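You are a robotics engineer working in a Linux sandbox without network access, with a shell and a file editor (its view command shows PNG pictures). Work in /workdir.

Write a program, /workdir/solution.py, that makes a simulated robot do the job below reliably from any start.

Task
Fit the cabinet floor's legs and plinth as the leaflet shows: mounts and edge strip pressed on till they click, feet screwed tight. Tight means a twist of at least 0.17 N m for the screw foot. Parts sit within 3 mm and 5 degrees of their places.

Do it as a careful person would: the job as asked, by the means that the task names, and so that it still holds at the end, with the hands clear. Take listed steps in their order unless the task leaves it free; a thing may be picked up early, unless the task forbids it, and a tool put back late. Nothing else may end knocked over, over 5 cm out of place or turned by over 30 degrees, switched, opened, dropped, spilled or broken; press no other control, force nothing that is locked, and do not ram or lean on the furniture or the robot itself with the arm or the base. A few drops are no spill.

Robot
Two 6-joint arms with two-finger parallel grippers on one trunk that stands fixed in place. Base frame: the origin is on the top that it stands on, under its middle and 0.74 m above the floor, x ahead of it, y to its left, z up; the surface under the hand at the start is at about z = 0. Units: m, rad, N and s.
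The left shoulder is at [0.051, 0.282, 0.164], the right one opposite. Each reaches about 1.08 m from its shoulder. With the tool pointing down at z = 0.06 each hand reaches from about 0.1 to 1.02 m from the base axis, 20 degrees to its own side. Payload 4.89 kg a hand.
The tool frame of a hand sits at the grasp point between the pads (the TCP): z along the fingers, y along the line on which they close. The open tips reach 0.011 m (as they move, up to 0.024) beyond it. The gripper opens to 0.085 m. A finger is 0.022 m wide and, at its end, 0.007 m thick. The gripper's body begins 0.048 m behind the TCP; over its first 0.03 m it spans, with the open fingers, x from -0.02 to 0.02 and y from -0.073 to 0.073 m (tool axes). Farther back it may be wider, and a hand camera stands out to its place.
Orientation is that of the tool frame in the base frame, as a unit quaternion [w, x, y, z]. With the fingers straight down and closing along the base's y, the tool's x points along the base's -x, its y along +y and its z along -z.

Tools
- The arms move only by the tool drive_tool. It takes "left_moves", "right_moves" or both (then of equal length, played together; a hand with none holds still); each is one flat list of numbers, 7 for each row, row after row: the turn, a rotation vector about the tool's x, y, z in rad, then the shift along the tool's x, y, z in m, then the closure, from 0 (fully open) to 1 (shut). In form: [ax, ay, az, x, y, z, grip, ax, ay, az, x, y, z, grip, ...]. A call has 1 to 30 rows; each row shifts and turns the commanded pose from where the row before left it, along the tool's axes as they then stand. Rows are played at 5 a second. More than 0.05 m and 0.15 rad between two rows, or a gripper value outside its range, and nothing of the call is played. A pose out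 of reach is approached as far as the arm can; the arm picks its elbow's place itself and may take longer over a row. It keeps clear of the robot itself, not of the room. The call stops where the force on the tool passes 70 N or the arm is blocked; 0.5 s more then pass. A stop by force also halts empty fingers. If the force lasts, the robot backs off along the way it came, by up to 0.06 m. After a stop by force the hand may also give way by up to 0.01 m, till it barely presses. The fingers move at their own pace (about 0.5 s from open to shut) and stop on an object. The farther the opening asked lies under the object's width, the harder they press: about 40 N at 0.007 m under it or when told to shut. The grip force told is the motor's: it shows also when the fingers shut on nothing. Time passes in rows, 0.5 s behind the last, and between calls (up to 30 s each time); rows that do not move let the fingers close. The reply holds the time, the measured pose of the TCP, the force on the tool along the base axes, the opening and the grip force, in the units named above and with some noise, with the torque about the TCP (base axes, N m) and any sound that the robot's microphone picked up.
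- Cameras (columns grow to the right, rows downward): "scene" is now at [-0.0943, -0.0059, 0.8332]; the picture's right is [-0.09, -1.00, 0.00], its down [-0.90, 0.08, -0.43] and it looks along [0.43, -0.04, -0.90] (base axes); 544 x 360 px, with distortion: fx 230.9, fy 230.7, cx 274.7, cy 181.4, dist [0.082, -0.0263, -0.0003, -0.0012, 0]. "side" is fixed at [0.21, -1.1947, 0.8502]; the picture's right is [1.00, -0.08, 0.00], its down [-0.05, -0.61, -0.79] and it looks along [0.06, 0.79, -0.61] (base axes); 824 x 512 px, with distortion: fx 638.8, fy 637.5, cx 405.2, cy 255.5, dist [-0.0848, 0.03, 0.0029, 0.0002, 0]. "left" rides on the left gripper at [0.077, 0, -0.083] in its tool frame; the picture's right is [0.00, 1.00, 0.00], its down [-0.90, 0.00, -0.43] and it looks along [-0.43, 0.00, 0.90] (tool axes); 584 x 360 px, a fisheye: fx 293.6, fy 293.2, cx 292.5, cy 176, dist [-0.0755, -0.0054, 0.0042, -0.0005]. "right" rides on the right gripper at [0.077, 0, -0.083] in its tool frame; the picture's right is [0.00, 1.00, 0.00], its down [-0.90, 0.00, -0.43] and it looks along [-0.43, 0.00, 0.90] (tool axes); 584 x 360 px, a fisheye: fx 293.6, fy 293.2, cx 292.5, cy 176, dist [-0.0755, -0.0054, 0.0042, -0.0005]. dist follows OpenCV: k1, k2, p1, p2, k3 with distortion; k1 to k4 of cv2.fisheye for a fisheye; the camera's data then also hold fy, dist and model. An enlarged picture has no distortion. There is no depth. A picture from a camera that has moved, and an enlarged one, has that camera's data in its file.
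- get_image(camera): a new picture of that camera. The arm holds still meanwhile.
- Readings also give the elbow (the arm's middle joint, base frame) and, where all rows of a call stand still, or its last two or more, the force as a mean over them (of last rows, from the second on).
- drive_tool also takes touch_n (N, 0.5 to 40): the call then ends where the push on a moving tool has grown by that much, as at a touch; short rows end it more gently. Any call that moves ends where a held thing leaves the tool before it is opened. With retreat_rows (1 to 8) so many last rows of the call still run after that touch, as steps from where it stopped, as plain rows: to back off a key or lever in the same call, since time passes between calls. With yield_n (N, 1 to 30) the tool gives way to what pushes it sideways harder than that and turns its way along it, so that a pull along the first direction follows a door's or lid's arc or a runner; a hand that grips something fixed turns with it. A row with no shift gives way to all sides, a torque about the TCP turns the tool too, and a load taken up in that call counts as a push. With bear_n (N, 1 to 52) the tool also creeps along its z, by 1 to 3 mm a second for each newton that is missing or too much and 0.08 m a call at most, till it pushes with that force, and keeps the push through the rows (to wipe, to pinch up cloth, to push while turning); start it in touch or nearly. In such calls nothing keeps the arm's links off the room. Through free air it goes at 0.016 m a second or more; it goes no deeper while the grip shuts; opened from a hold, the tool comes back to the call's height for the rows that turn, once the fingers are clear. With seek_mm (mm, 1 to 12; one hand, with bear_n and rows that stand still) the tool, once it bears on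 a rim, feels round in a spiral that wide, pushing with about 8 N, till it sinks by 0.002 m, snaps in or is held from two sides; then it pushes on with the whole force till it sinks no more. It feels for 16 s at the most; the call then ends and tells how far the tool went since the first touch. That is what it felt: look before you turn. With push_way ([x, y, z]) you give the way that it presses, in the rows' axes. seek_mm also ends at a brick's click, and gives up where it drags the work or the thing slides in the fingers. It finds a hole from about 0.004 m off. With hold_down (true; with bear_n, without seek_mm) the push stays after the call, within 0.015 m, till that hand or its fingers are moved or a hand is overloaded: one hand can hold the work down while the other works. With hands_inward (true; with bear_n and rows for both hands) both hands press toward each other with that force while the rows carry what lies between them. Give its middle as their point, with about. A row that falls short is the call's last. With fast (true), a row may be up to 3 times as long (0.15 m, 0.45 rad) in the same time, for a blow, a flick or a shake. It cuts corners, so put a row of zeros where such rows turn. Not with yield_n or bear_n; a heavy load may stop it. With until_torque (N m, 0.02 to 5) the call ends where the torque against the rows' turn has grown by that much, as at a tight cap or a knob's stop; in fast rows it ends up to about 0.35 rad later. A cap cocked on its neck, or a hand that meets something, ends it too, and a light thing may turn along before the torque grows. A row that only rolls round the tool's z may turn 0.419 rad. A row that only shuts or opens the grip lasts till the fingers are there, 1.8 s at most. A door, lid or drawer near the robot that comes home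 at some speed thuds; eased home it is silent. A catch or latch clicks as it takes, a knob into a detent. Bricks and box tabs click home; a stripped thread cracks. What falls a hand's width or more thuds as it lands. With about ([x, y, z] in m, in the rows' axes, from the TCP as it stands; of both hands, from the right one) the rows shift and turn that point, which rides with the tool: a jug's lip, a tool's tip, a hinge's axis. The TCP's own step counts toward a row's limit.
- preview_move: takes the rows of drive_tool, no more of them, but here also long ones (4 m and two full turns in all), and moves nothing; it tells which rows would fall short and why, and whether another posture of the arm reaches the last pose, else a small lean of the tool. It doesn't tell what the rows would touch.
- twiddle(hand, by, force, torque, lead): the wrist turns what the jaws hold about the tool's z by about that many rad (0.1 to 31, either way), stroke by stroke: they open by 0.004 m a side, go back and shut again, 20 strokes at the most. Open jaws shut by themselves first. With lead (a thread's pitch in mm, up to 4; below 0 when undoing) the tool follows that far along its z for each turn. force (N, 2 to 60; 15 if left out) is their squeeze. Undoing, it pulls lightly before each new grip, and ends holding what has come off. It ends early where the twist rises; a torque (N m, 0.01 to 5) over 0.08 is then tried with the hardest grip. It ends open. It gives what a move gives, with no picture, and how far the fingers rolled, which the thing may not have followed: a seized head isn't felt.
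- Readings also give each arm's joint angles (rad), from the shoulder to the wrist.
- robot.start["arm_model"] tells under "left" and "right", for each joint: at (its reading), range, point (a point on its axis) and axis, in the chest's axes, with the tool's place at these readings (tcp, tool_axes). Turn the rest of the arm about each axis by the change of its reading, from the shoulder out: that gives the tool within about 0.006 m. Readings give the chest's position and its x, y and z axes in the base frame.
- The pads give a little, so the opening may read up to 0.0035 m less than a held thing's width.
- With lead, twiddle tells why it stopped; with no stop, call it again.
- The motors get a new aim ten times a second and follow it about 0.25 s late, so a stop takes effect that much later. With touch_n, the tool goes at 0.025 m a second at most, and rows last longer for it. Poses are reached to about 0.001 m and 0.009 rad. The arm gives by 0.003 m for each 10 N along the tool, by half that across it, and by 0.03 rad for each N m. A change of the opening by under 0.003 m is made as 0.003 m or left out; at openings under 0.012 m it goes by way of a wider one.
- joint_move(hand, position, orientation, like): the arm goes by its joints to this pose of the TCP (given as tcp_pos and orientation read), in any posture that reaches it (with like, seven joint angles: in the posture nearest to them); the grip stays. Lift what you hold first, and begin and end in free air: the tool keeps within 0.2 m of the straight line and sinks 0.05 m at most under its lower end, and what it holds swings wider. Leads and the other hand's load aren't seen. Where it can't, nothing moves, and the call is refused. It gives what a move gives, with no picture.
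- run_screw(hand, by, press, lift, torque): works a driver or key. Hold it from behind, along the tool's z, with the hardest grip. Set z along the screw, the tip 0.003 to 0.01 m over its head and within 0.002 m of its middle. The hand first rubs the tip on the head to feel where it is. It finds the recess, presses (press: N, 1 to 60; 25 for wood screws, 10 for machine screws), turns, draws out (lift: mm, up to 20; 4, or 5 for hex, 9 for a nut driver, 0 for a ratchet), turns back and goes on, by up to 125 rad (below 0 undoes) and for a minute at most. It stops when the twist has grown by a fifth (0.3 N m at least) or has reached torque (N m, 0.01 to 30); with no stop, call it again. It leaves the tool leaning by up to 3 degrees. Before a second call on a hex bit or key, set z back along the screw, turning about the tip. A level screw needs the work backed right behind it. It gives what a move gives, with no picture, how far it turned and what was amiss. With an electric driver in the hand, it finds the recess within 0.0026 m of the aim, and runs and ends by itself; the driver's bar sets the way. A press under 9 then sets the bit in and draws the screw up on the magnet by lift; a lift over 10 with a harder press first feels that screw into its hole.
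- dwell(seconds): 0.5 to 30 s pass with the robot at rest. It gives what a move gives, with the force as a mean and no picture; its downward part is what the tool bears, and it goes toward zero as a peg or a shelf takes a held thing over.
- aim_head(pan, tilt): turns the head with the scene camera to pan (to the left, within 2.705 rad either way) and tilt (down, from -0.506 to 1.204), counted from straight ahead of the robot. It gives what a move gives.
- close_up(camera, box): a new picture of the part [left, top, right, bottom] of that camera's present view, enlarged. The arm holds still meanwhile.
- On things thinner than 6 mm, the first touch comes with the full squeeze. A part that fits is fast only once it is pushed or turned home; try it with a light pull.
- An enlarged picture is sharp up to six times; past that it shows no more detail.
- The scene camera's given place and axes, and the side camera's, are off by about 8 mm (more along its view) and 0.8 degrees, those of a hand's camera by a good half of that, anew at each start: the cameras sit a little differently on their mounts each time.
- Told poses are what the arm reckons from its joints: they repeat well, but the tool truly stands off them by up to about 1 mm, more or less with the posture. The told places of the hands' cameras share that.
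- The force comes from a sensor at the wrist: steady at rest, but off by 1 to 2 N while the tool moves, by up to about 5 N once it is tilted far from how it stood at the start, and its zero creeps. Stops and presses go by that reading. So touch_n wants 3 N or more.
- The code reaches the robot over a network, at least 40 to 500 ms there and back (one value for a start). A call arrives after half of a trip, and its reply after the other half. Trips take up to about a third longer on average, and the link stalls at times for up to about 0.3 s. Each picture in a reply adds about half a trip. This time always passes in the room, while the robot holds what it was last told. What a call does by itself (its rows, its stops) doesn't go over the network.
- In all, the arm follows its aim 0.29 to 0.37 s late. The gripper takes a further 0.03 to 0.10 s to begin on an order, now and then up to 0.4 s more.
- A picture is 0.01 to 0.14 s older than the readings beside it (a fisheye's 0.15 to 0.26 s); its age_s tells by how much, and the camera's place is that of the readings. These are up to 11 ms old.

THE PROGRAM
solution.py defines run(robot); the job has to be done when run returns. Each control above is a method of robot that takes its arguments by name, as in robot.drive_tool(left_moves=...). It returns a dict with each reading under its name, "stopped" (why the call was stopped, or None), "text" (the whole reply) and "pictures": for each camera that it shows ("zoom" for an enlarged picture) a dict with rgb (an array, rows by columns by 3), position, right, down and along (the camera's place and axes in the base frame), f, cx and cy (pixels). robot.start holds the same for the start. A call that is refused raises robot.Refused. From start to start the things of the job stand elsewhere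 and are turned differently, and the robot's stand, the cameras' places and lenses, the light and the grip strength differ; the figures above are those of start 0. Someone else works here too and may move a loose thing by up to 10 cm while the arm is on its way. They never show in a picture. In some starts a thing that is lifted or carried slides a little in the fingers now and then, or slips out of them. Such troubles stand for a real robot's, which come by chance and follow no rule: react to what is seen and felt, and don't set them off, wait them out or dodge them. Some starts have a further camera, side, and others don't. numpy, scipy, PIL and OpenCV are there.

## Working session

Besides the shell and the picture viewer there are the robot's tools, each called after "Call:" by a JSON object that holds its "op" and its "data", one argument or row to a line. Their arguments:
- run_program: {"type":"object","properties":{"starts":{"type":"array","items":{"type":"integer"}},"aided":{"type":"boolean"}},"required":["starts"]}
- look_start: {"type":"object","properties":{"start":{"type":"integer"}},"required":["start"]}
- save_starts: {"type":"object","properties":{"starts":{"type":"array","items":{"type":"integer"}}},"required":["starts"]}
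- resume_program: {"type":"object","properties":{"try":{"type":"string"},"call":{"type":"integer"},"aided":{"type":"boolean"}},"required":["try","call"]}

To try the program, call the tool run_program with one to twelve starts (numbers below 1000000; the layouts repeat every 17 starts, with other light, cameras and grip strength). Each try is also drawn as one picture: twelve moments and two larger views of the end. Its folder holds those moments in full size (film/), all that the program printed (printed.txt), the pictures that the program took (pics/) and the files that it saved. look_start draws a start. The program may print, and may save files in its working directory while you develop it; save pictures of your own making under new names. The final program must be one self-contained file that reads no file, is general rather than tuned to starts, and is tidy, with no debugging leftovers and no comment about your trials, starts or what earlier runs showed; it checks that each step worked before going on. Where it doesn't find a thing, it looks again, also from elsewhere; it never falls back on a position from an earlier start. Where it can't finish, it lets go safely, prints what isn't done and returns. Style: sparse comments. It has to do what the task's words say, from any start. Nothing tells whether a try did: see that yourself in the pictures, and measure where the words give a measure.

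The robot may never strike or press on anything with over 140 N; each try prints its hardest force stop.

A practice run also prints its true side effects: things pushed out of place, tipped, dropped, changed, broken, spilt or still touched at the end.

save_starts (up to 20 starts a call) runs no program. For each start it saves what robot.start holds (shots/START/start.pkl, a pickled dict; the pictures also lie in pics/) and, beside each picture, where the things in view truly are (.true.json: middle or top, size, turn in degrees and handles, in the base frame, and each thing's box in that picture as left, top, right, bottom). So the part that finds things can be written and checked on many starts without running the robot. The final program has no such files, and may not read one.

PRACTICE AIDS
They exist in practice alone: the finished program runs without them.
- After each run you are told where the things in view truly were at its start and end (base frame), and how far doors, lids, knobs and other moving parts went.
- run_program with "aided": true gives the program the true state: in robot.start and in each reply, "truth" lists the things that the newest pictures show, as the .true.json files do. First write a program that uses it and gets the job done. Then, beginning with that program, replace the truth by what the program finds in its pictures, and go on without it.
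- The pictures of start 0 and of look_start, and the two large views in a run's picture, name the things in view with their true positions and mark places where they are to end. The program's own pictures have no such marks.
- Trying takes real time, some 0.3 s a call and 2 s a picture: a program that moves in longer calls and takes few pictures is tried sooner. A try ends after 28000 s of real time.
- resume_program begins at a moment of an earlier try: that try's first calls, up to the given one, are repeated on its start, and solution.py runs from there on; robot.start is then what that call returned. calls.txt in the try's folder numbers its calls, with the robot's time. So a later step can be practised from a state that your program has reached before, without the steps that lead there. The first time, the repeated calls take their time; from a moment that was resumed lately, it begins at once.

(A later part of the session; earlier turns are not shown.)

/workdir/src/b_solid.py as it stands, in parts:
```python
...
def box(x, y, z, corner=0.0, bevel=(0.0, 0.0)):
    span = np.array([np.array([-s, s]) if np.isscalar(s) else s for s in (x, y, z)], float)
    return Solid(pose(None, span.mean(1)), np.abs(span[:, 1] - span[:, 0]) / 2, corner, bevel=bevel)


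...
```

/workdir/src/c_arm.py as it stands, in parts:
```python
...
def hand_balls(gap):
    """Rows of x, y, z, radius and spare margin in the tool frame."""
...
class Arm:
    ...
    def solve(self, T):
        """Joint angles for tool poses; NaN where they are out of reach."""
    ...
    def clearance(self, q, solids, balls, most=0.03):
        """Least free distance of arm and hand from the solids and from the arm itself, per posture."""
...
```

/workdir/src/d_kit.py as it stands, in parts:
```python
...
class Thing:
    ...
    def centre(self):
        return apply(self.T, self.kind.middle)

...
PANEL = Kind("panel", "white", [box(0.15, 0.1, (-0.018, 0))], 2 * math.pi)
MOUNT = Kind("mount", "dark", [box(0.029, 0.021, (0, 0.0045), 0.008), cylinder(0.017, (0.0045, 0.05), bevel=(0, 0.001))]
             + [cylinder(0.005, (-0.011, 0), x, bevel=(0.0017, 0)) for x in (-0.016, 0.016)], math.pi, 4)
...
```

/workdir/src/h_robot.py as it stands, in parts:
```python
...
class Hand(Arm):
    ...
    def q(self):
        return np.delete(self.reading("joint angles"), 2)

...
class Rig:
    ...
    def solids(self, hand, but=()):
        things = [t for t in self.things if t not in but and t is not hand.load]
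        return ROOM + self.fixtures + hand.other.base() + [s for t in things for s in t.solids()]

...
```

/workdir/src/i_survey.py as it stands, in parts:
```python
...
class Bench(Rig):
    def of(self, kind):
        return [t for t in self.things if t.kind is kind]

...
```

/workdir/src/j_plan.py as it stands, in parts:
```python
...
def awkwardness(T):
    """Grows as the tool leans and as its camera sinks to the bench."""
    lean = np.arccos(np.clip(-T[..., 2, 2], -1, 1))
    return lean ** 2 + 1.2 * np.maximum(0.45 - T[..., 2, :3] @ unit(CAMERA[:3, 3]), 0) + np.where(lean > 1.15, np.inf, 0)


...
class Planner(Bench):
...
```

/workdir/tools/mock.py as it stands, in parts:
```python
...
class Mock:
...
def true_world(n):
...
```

View /workdir/v/a.png

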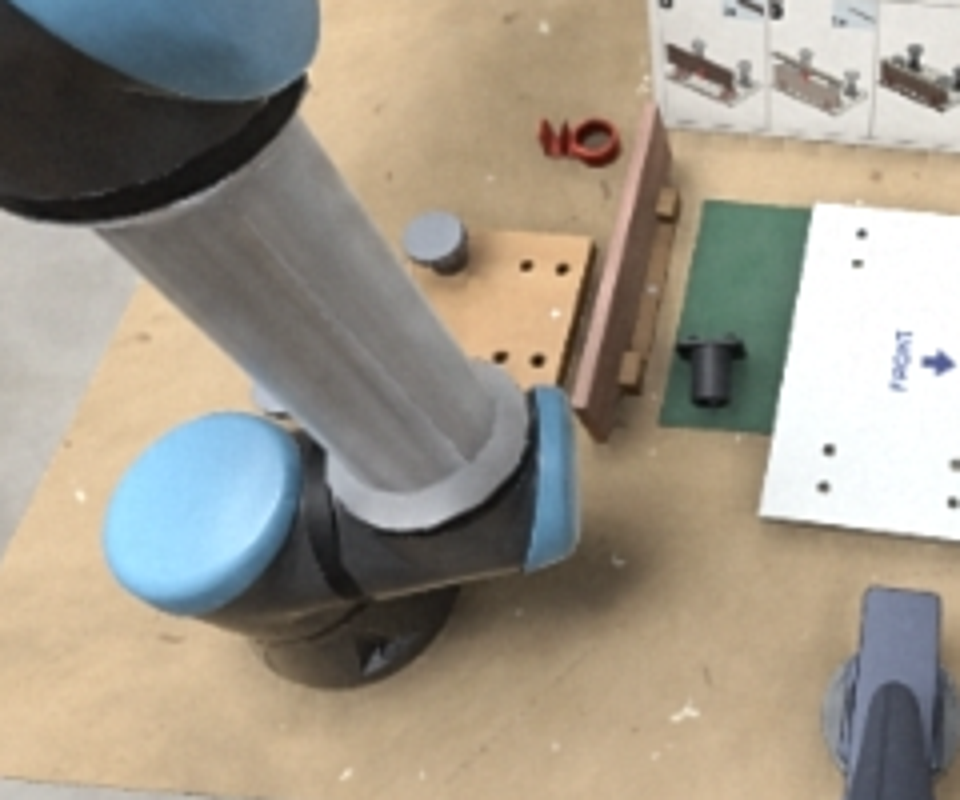

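```bash
cd /workdir && sed -i 's/^cases=.*/cases={16:[(186,388)]}/; /^for n in (11/,$d' exp/p2.py && python exp/p2.py; cat > /tmp/t.py <<'EOF'
import sys; sys.path[:0]=['/workdir/tools']
from mock import *
n=16;P=Planner(Mock(n)); P.things=true_world(n); P.panel=P.of(PANEL)[0]; P.top=box((-0.15,0.8),(-0.7,0.58),1)
t=min(P.things,key=lambda t:np.linalg.norm(t.centre()[:2]*1000-(186,388)))
print(P.hands[0].shoulder, t.T.round(3))
h=P.hands[1]
for fam in P.grasps[MOUNT]:
    T=t.T@fam.T; ok=np.isfinite(awkwardness(T)); T=T[ok]; q=h.solve(T); 
    c=h.clearance(q,P.solids(h,[t]),hand_balls(fam.width+0.007)); k=np.argsort(-c)[:3]
    print(fam.width,len(T),(~np.isnan(q[:,0])).sum(),[(round(1000*c[i],1),T[i,:3,2].round(2).tolist(),T[i,:3,1].round(2).tolist()) for i in k])
EOF
python /tmp/t.py
```

```text
L 16 mount (186, 388) axis [ 0.84  0.53 -0.09] y [0.07 0.05 1.  ]
    0.034 left 76 {'none': 27, 'floor': 2, 'post': 2, 'base': 2, 'fix': 2, 'foot[345, 425]': 0, 'block[300, 382]': 0} ALL 0
    0.034 right 76 {'none': 9, 'floor': 0, 'post': 0, 'base': 0, 'fix': 0} ALL 0
    0.034 left 616 {'none': 163, 'floor': 2, 'post': 2, 'base': 2, 'fix': 2, 'foot[345, 425]': 1, 'block[300, 382]': 0} ALL 0
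    0.034 right 616 {'none': 338, 'floor': 112, 'post': 6, 'base': 56, 'fix': 112, 'foot[345, 425]': 111, 'block[300, 382]': 26} ALL 0
    0.058 right 156 {'none': 108, 'floor': 96, 'post': 0, 'base': 3, 'fix': 96} ALL 0
    0.061 left 52 {'none': 14, 'floor': 10, 'post': 10, 'base': 10, 'fix': 6, 'board[340, 260]': 2, 'block[300, 382]': 0} ALL 0
    0.061 right 52 {'none': 32, 'floor': 28, 'post': 14, 'base': 20, 'fix': 24, 'board[340, 260]': 18, 'mount[261, 177]': 27, 'block[300, 382]': 0} ALL 0
[0.0597 0.4201 0.164 ] [[-0.53   0.074  0.845  0.17 ]
 [ 0.848  0.046  0.528  0.378]
 [ 0.     0.996 -0.087  0.022]
 [ 0.     0.     0.     1.   ]]
0.034 76 14 [(np.float64(3.1), [-0.54, -0.16, -0.83], [-0.51, 0.84, 0.17]), (np.float64(-0.8), [-0.62, -0.03, -0.79], [-0.47, 0.81, 0.34]), (np.float64(-2.9), [-0.54, -0.16, -0.83], [0.51, -0.84, -0.17])]
0.034 616 396 [(np.float64(2.5), [-0.51, -0.13, -0.85], [-0.51, 0.84, 0.17]), (np.float64(0.4), [-0.1, 0.51, -0.86], [0.42, -0.76, -0.5]), (np.float64(0.4), [-0.1, 0.51, -0.86], [-0.42, 0.76, 0.5])]
0.058 156 120 [(np.float64(-15.9), [-0.42, -0.26, -0.87], [0.53, -0.85, 0.0]), (np.float64(-15.9), [-0.42, -0.26, -0.87], [-0.53, 0.85, -0.0]), (np.float64(-16.1), [-0.42, -0.26, -0.87], [-0.53, 0.85, -0.0])]
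0.061 52 34 [(np.float64(-1.9), [-0.33, 0.38, -0.86], [-0.84, -0.53, 0.09]), (np.float64(-1.9), [-0.33, 0.38, -0.86], [0.84, 0.53, -0.09]), (np.float64(-2.2), [-0.4, 0.51, -0.76], [0.84, 0.53, -0.09])]
```

```bash
cd /workdir && wc -l src/*.py && ls runs | tail -30
```

```text
   93 src/a_geom.py
   77 src/b_solid.py
  189 src/c_arm.py
   84 src/d_kit.py
   97 src/e_view.py
   92 src/f_fit.py
  177 src/g_find.py
  253 src/h_robot.py
  131 src/i_survey.py
  165 src/j_plan.py
  157 src/k_carry.py
  403 src/l_job.py
 1918 total
016_start19
016_start20
016_start21
016_start22
016_start24
016_start25
016_start27
016_start28
016_start29
016_start30
016_start31
017_start0
018_start0
019_start15
020_start0
020_start13
020_start5
020_start8
021_start0
021_start13
021_start3
021_start5
021_start7
021_start8
022_start8
023_start0
024_start8
025_start8
026_start8
027_start8
```

```bash
cd /workdir && cat src/l_job.py
```

```text
# ---------------------------------------------------------------- the job

TIGHT, HEAD = 0.23, 0.0516
PLINTH, STRIP_SEAT = np.array([0, -0.0902, 0.0083]), 0.066
SLIDING = np.array([0.003, 0.003, 0.05, 0.005, 0.005, 0.0008])
TIPPING = np.array([0.03, 0.003, 0.005, 0.003, 0.002, 0.0007])


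class Slot:
    """A part's place in the panel's frame; entry is how far above it the part first meets its mate."""

    def __init__(self, kind, place, entry, spins):
        self.kind, self.entry, self.part, self.turned, self.done = kind, entry, None, 0.0, False
        self.places = [shift(*place) @ spin(2 * math.pi * k / spins) for k in range(spins)]
        self.place = self.places[0]


class Job(Carrier):
    def __init__(self, robot):
        super().__init__(robot)
        self.board, self.strip = Slot(BOARD, PLINTH, 0.0265, 2), Slot(STRIP, PLINTH + STRIP_SEAT * Z, 0.0125, 2)
        self.feet = [Slot(FOOT, (x, y, 0.034), 0.016, 24) for x, y in SEATS]
        self.steps = [[Slot(MOUNT, (x, y, 0), 0.011, 2) for x, y in SEATS],
                      [Slot(CLIP, (x, y, 0.0045), 0.0455, 1) for x, y in SEATS[:2]],
                      self.feet, [self.board], [self.strip]]
        self.slots = [slot for step in self.steps for slot in step]

    @property
    def up(self):
        return self.panel.T[:3, 2]

    def assembly(self):
        return [self.panel] + [slot.part for slot in self.slots if slot.part]

    def loose(self, *kinds):
        return [t for t in self.things if t.kind in kinds and t not in self.assembly()]

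    def arrange(self):
        for slot in self.slots:
            if slot.part:
                slot.part.T = self.panel.T @ slot.place

    def follow_panel(self, views):
        body, before = [t for t in self.assembly() if t.kind in (PANEL, MOUNT, FOOT)], self.panel.T
        for reach in 0.005, 0.015:
            score = support(fit(body, views, self.blockers(body), SLIDING, reach))
            if score < 0.6:
                self.panel.T = before
            self.arrange()
            if score >= 0.6:
                return True
        return False

    def track(self, views):
        """Follows the panel, which slides a little whenever it is worked on, and looks for it if it has gone."""
        if not self.follow_panel(views):
            self.views = []
            for _ in range(2):
                self.look(self.panel.T[:3, 3] + 0.04 * Z, 0.38, unlike=self.views, but=self.assembly())
            others = [t for t in self.things if t not in self.assembly()]
            for seen in [] if self.follow_panel(self.views) else find(PANEL, self.views, self.top, others, 1)[:1]:
                self.panel.T = min(seen.T, seen.T @ spin(math.pi), key=lambda T: apart(T, self.panel.T)[1])
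                self.arrange()
                self.follow_panel(self.views)
            raise Setback("the panel was not where it had been")

    def track_plinth(self, hands):
        """Measures how the board stands in its clips, which can tip on the mounts; the strip's place follows it."""
        slots, trials, views = [slot for slot in (self.board, self.strip) if slot.part], [], []
        for _ in range(2):
            views += filter(None, [self.look(slots[-1].part.centre(), 0.28, hands, views, self.assembly())])
        self.track(views)
        blockers, foot = self.blockers([slot.part for slot in slots]), self.panel.T @ shift(*PLINTH)
        for lean in -0.03, 0.02, 0.07, 0.12, 0.17:
            T = foot @ pose(rot(X * lean))
            body = [Thing(BOARD, T), Thing(STRIP, T @ shift(z=STRIP_SEAT))][:len(slots)]
            trials.append((support(fit(body, views, blockers, TIPPING, 0.004, self.panel.T[:3, :3])), body[0].T))
        score, T = max(trials, key=lambda trial: trial[0])
        if score < 0.5:
            raise Setback("the plinth is not in its clips")
        self.board.place = inv(self.panel.T) @ T
        self.strip.places = [self.board.place @ shift(z=STRIP_SEAT) @ spin(turn) for turn in (0, math.pi)]
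        self.strip.place = self.strip.places[0]
        self.arrange()
        return score

    # ------------------------------------------------------------ joining

    def line_up(self, hand, slot, target):
        """Brings the held part to just above its place, correcting by eye."""
        slot.place = min(slot.places, key=lambda place: apart(self.panel.T @ place, target)[1])
        goal = lambda height: self.panel.T @ shift(z=height) @ slot.place @ inv(hand.hold)
        self.go(hand, goal(slot.entry + 0.06), [goal(0)])
        self.track([hand.picture()])
        hand.exit = hand.T
        hand.feel(goal(slot.entry + 0.025), 6, 0.005)
        watchers = self.watch(hand)
        for _ in range(4):
            views = [h.picture() for h in watchers]
            self.follow_panel(views)
            self.check_hold(hand, views)
            T = goal(slot.entry + 0.007)
            if np.isnan(hand.solve(goal(0))[0, 0]) or not self.fits(hand, T, []):
                raise Setback(f"the {slot.kind.name} has shifted too far in the fingers")
            dist, angle = apart(hand.T, T)
            hand.move(T, 0.01)
            if dist < 0.0015 and angle < 0.03:
                break
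        hand.zero()

    def height(self, hand, slot):
        """How far the held part is above its place."""
        return (inv(self.panel.T @ slot.place) @ hand.T @ hand.hold)[2, 3]

    def lower(self, hand, slot, height, force=5):
        hand.feel(moved(hand.T, self.up * (height - self.height(hand, slot))), force, 0.003)
        return self.height(hand, slot)

    def sink(self, hand, slot, height, **options):
        """Presses lightly until the held part is down at a height or sinks no more."""
        before = self.height(hand, slot)
        for _ in range(6):
            hand.press(10, -self.up, **options)
            now = self.height(hand, slot)
            if now < height or now > before - 0.002:
                return now
            before = now
        return before

    def click_in(self, hand, slot):
        self.lower(hand, slot, slot.entry - 0.004)
        home, gently = self.state["home"], {"yield_n": 2} if slot.kind is STRIP else {}
        if self.sink(hand, slot, 0.005, **gently) > slot.entry - 0.004:
            hand.press(20, -self.up, seek_mm=4)
        for force in (32, 42, 52):
            if self.state["home"] > home or not -0.004 < self.height(hand, slot) < slot.entry - 0.003:
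                break
            hand.press(force, -self.up, 8, **gently)
        if gently:
            hand.press(2, -self.up, 8, **gently)
        hand.relax()
        return self.state["home"] > home

    def slide_on(self, hand, slot):
        if self.lower(hand, slot, -0.001) > 0.002 and self.sink(hand, slot, 0.002) > slot.entry - 0.004:
            hand.press(12, -self.up, seek_mm=3)
        if 0.002 < self.height(hand, slot) < slot.entry - 0.004:
            self.sink(hand, slot, 0.002)
        hand.relax()
        return self.height(hand, slot) < 0.003

    def drop_in(self, hand, slot):
        """A foot is let go just above its thread, which would jerk the mount loose if the foot were held."""
        return self.lower(hand, slot, 0.0138, 4) < 0.0148

    def seat(self, hand, slot, target):
        engage = {MOUNT: self.click_in, CLIP: self.slide_on, FOOT: self.drop_in, BOARD: self.slide_on,
                  STRIP: self.click_in}[slot.kind]
        for _ in range(3):
            self.line_up(hand, slot, target)
            if engage(hand, slot):
                break
            hand.relax()
            hand.leave()
            if slot.kind is STRIP:
                self.track_plinth([hand.other])
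        else:
            raise Setback(f"a {slot.kind.name} did not go in")
        if slot.kind is STRIP:
            self.check_hold(hand, [h.picture() for h in self.hands])
        slot.part, slot.done, hand.load = hand.load, slot.kind is not FOOT, None
        if slot.kind is FOOT:
            slot.place, slot.turned = shift(z=0.012) @ slot.place, 0.0
        if slot.kind in (BOARD, STRIP):
            self.straighten(hand, slot)
        else:
            hand.relax()
        self.withdraw(hand)

    def withdraw(self, hand):
        self.arrange()
        self.let_go(hand)
        self.track([hand.picture()])

    # ------------------------------------------------------------ the plinth

    def straighten(self, hand, slot):
        """Draws the gripped plinth outward until the clips' rings bear on the mounts, and eases its weight onto
        them there; let go in any other way, it tips the clips."""
        hand.exit = hand.T @ shift(z=-STAND_OFF)
        end = spin(math.pi * ((self.panel.T[:3, 0] @ (hand.T @ hand.hold)[:3, 0]) < 0))
        grasp = shift(z=STRIP_SEAT * (slot is self.strip)) @ end @ inv(hand.hold)
        goal = lambda out, lean: self.panel.T @ shift(*PLINTH + (0, -out, 0.0025)) @ pose(rot(X * -lean)) @ grasp
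        hand.move(goal(0, 0), 0.001, 3)
        hand.zero()
        hand.move(goal(0.003, 0.05), 0.001)
        hand.move(goal(0.003, 0.025), 0.001, 3)
        down = hand.T[:3, :3].T @ -self.up
        for _ in range(15):
            if hand.push() @ down < -2.6:
                break
            hand.rows([(0, 0, 0, *0.0004 * down)] + [np.zeros(6)] * 3)

    def true_up(self):
        """Checks that the plinth stands upright, and grips it again if it does not."""
        slot, self.upright = self.strip if self.strip.part else self.board, False
        self.track_plinth(self.hands)
        off, lean = apart(self.board.place @ shift(z=0.039), shift(*PLINTH + 0.039 * Z))
        self.upright = off < 0.003 and lean < 0.04
        if not self.upright:
            move = self.moves(slot.part, [slot.part.T], LIFT, True)[0]
            if not move:
                raise NoWay("there is no room to grip the plinth")
            hand, T = move.hand, slot.part.T @ move.grasp @ shift(z=0.004)
            hand.opening = move.opening
            self.go(hand, T @ shift(z=-STAND_OFF), [T])
            self.close_on(hand, slot.part, T, move.width)
            self.straighten(hand, slot)
            self.withdraw(hand)

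    # ------------------------------------------------------------ the feet

    def free_arc(self, hand, foot, T):
        """Postures along the longest free tightening stroke about a tool pose."""
        rolls = np.linspace(hand.high[5], hand.low[5], 60)[::hand.sign]
        levels = [np.fmax(*hand.solve([moved(T, Z * -depth) @ spin(a) for a in (0, 1)])) for depth in (0, 0.015)]
        postures = np.repeat(np.array(levels)[:, None], 60, 1)
        postures[..., 5] = rolls
        free = (hand.clearance(postures, self.solids(hand, [foot]), hand_balls(0.064)).reshape(2, -1) > 0.004).all(0)
        edges = np.flatnonzero(np.diff(np.r_[0, free, 0])).reshape(-1, 2)
        first, last = max(edges, key=lambda e: e[1] - e[0], default=(0, 0))
        return postures[0, first:last]

    def take_head(self, foot):
        """Grips a foot that stands in its mount from straight above; returns the hand and its free stroke."""
        grasp = self.grasps[FOOT][0].T[0]
        arcs = [(self.free_arc(hand, foot, foot.T @ grasp), hand) for hand in self.hands]
        arc, hand = max(arcs, key=lambda a: len(a[0]) - 2 * np.abs(a[0][:1] - a[1].q)[:, :3].sum())
        if len(arc) < 8:
            raise NoWay("there is no room to turn a foot")
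        grasp = inv(foot.T) @ hand.tool(arc[1])
        hand.opening = 0.066
        self.go(hand, foot.T @ grasp @ shift(z=-0.055), [hand.tool(q) for q in arc[1:-1:6]])
        self.track([hand.picture()])
        self.close_on(hand, foot, foot.T @ grasp, HEAD)
        return hand, arc

    def screw(self, slot):
        hand, arc = self.take_head(slot.part)
        while not self.stroke(hand, slot, hand.sign * (hand.q[5] - arc[-1, 5])):
            if slot.turned > 24:
                raise Setback("a foot turns without getting tight")
            hand.grip(0.064)
            hand.roll(hand.sign * (hand.q[5] - arc[0, 5]), rest=1)
            hand.grip(HEAD - SQUEEZE)
        slot.place, slot.done = shift(z=0.034 - slot.place[2, 3]) @ slot.place, True
        hand.press(2, -self.up, yield_n=2)
        self.withdraw(hand)

    def stroke(self, hand, slot, angle):
        """Turns the gripped foot by up to an angle, slowly near the end of its thread; tells whether it is tight."""
        angle = min(angle, max(24.1 - slot.turned, 0.5))
        fast = float(np.clip(17.0 - slot.turned, 0, max(angle, 0)))
        for part, step, force in (fast, 0.25, 4), (angle - fast, 0.08, 10):
            if part > 0.05:
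                before = hand.q[5]
                stopped = hand.roll(part, step, bear_n=force, yield_n=2, until_torque=0.16)
                slot.turned += hand.sign * (before - hand.q[5])
                if stopped and self.tighten(hand):
                    return True
        hand.relax()
        return False

    def tighten(self, hand):
        twists = []
        for _ in range(7):
            hand.roll(0.04, 0.02, 2, bear_n=10)
            twists.append(hand.twist())
            if len(twists) > 2 and np.mean(twists[-3:]) > TIGHT:
                return True
        return False

    def unsnapped(self):
        return sum(slot.done for slot in self.slots if slot.kind in (MOUNT, STRIP)) - self.state["home"]

    def press_home(self, foot):
        """Presses on a foot's head with the fingertips, for the case that its mount has come up."""
        tips = Grasps(FOOT, 0.004, [((0, 0, 0.0595), across, 0, 0, 0) for across in range(0, 180, 15)])
        costs = [self.holds(hand, foot, tips, [foot.T], tips.cost, LIFT, 0)[0] for hand in self.hands]
        if not np.isfinite(costs).any():
            raise NoWay("there is no room to press on a foot")
        n, k = np.unravel_index(np.argmin(costs), np.shape(costs))
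        hand, before = self.hands[n], self.state["home"]
        hand.opening = 0
        self.go(hand, moved(foot.T @ tips.T[k], 0.04 * Z), [foot.T @ tips.T[k]])
        self.track([hand.picture()])
        hand.exit = hand.T
        hand.move(moved(foot.T @ tips.T[k], 0.004 * Z))
        if hand.feel(moved(hand.T, -0.014 * Z), 4, 0.003):
            for force in 12, 24, 36:
                if self.state["home"] <= before:
                    hand.press(force, -self.up, 8, yield_n=1)
            hand.press(2, -self.up, 8, yield_n=1)
        hand.leave()

    def secure(self, near):
        """Presses the feet, the nearest first, until every mount that has popped has snapped home again."""
        for slot in sorted(self.feet, key=lambda slot: apart(slot.place, near.place)[0]):
            if slot.done and self.unsnapped() > 0:
                self.press_home(slot.part)

    # ------------------------------------------------------------ the order of work

    def carry(self, move, slot):
        if self.take(move):
            if move.final:
                self.seat(move.hand, slot, move.target)
            else:
                self.set_down(move.hand, move.target)

    def next_move(self, slot):
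        """The move that brings a part nearer to a slot, or else one that gets another part out of the way."""
        things, rise = self.loose(slot.kind), slot.entry + 0.06
        targets = [self.panel.T @ place for place in slot.places]
        others = self.loose(MOUNT, CLIP, FOOT, STRIP)
        space = np.vstack([slot.kind.balls(moved(targets[0], Z * up))[:, :3] for up in (0, 0.02, 0.04)])
        for thing in others:
            if gaps(thing.solids(), space).min() < 0.005 or self.panel.solids()[0].distance(thing.centre() * (1, 1, 0.3)) < 0:
                return self.plan([thing], targets, rise) if thing in things else self.detour(thing, [], rise)
        move = self.plan(things, targets, rise)
        places = np.array([t.centre() for t in things] + [targets[0][:3, 3]])
        for thing in sorted(others, key=lambda t: gaps(t.solids(), places, most=0.3).min())[:0 if move else 6]:
            self.things.remove(thing)
            helps = thing not in things and self.plan(things, targets, rise)
            self.things.append(thing)
            move = helps and self.detour(thing, [], rise)
            if move:
                break
        return move

    def advance(self, slot):
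        """Makes one move toward filling a slot."""
        if not slot.part:
            if not self.loose(slot.kind):
                self.search(slot.kind, self.last_seen.get(slot.kind, self.panel.centre()))
            if not self.loose(slot.kind):
                raise Setback(f"a {slot.kind.name} was not found")
            move = self.next_move(slot)
            if not move:
                for thing in self.loose(slot.kind):
                    self.review(thing, [])
                raise NoWay(f"no way was found to move a {slot.kind.name}")
            self.carry(move, slot)
        if slot.part and not slot.done:
            self.screw(slot)

    def persist(self, action, finished, tries):
        """Repeats an action, recovering from setbacks, until it has led to its end."""
        for _ in range(tries):
            if finished():
                break
            try:
                self.recover()
                action()
            except Setback as setback:
                print(f"Setback: {setback}")
        return finished()

    def fill(self, slot):
        return self.persist(lambda: self.advance(slot), lambda: slot.done, 10)

    def check(self, slot):
        """Makes good what the last step may have disturbed."""
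        self.upright = not self.board.done
        self.persist(lambda: self.secure(slot), lambda: self.unsnapped() <= 0, 2)
        self.persist(self.true_up, lambda: self.upright, 8 if self.strip.done else 3)

    def work(self):
        self.survey()
        for step in self.steps:
            away = lambda slot: min(np.linalg.norm((self.panel.T @ slot.place)[:3, 3] - h.shoulder) for h in self.hands)
            for slot in sorted(step, key=away, reverse=True):
                if not self.fill(slot):
                    return
                self.check(slot)

    def finish(self):
        self.recover()
        for hand in self.hands:
            self.park(hand)


def run(robot):
    job = Job(robot)
    for part in job.work, job.finish:
        try:
            part()
        except (Setback, robot.Refused) as setback:
            print(f"Stopped: {setback}")
    undone = [slot.kind.name for slot in job.slots if not slot.done]
    print("Not fitted: " + ", ".join(undone) if undone else "All parts are fitted.")
```

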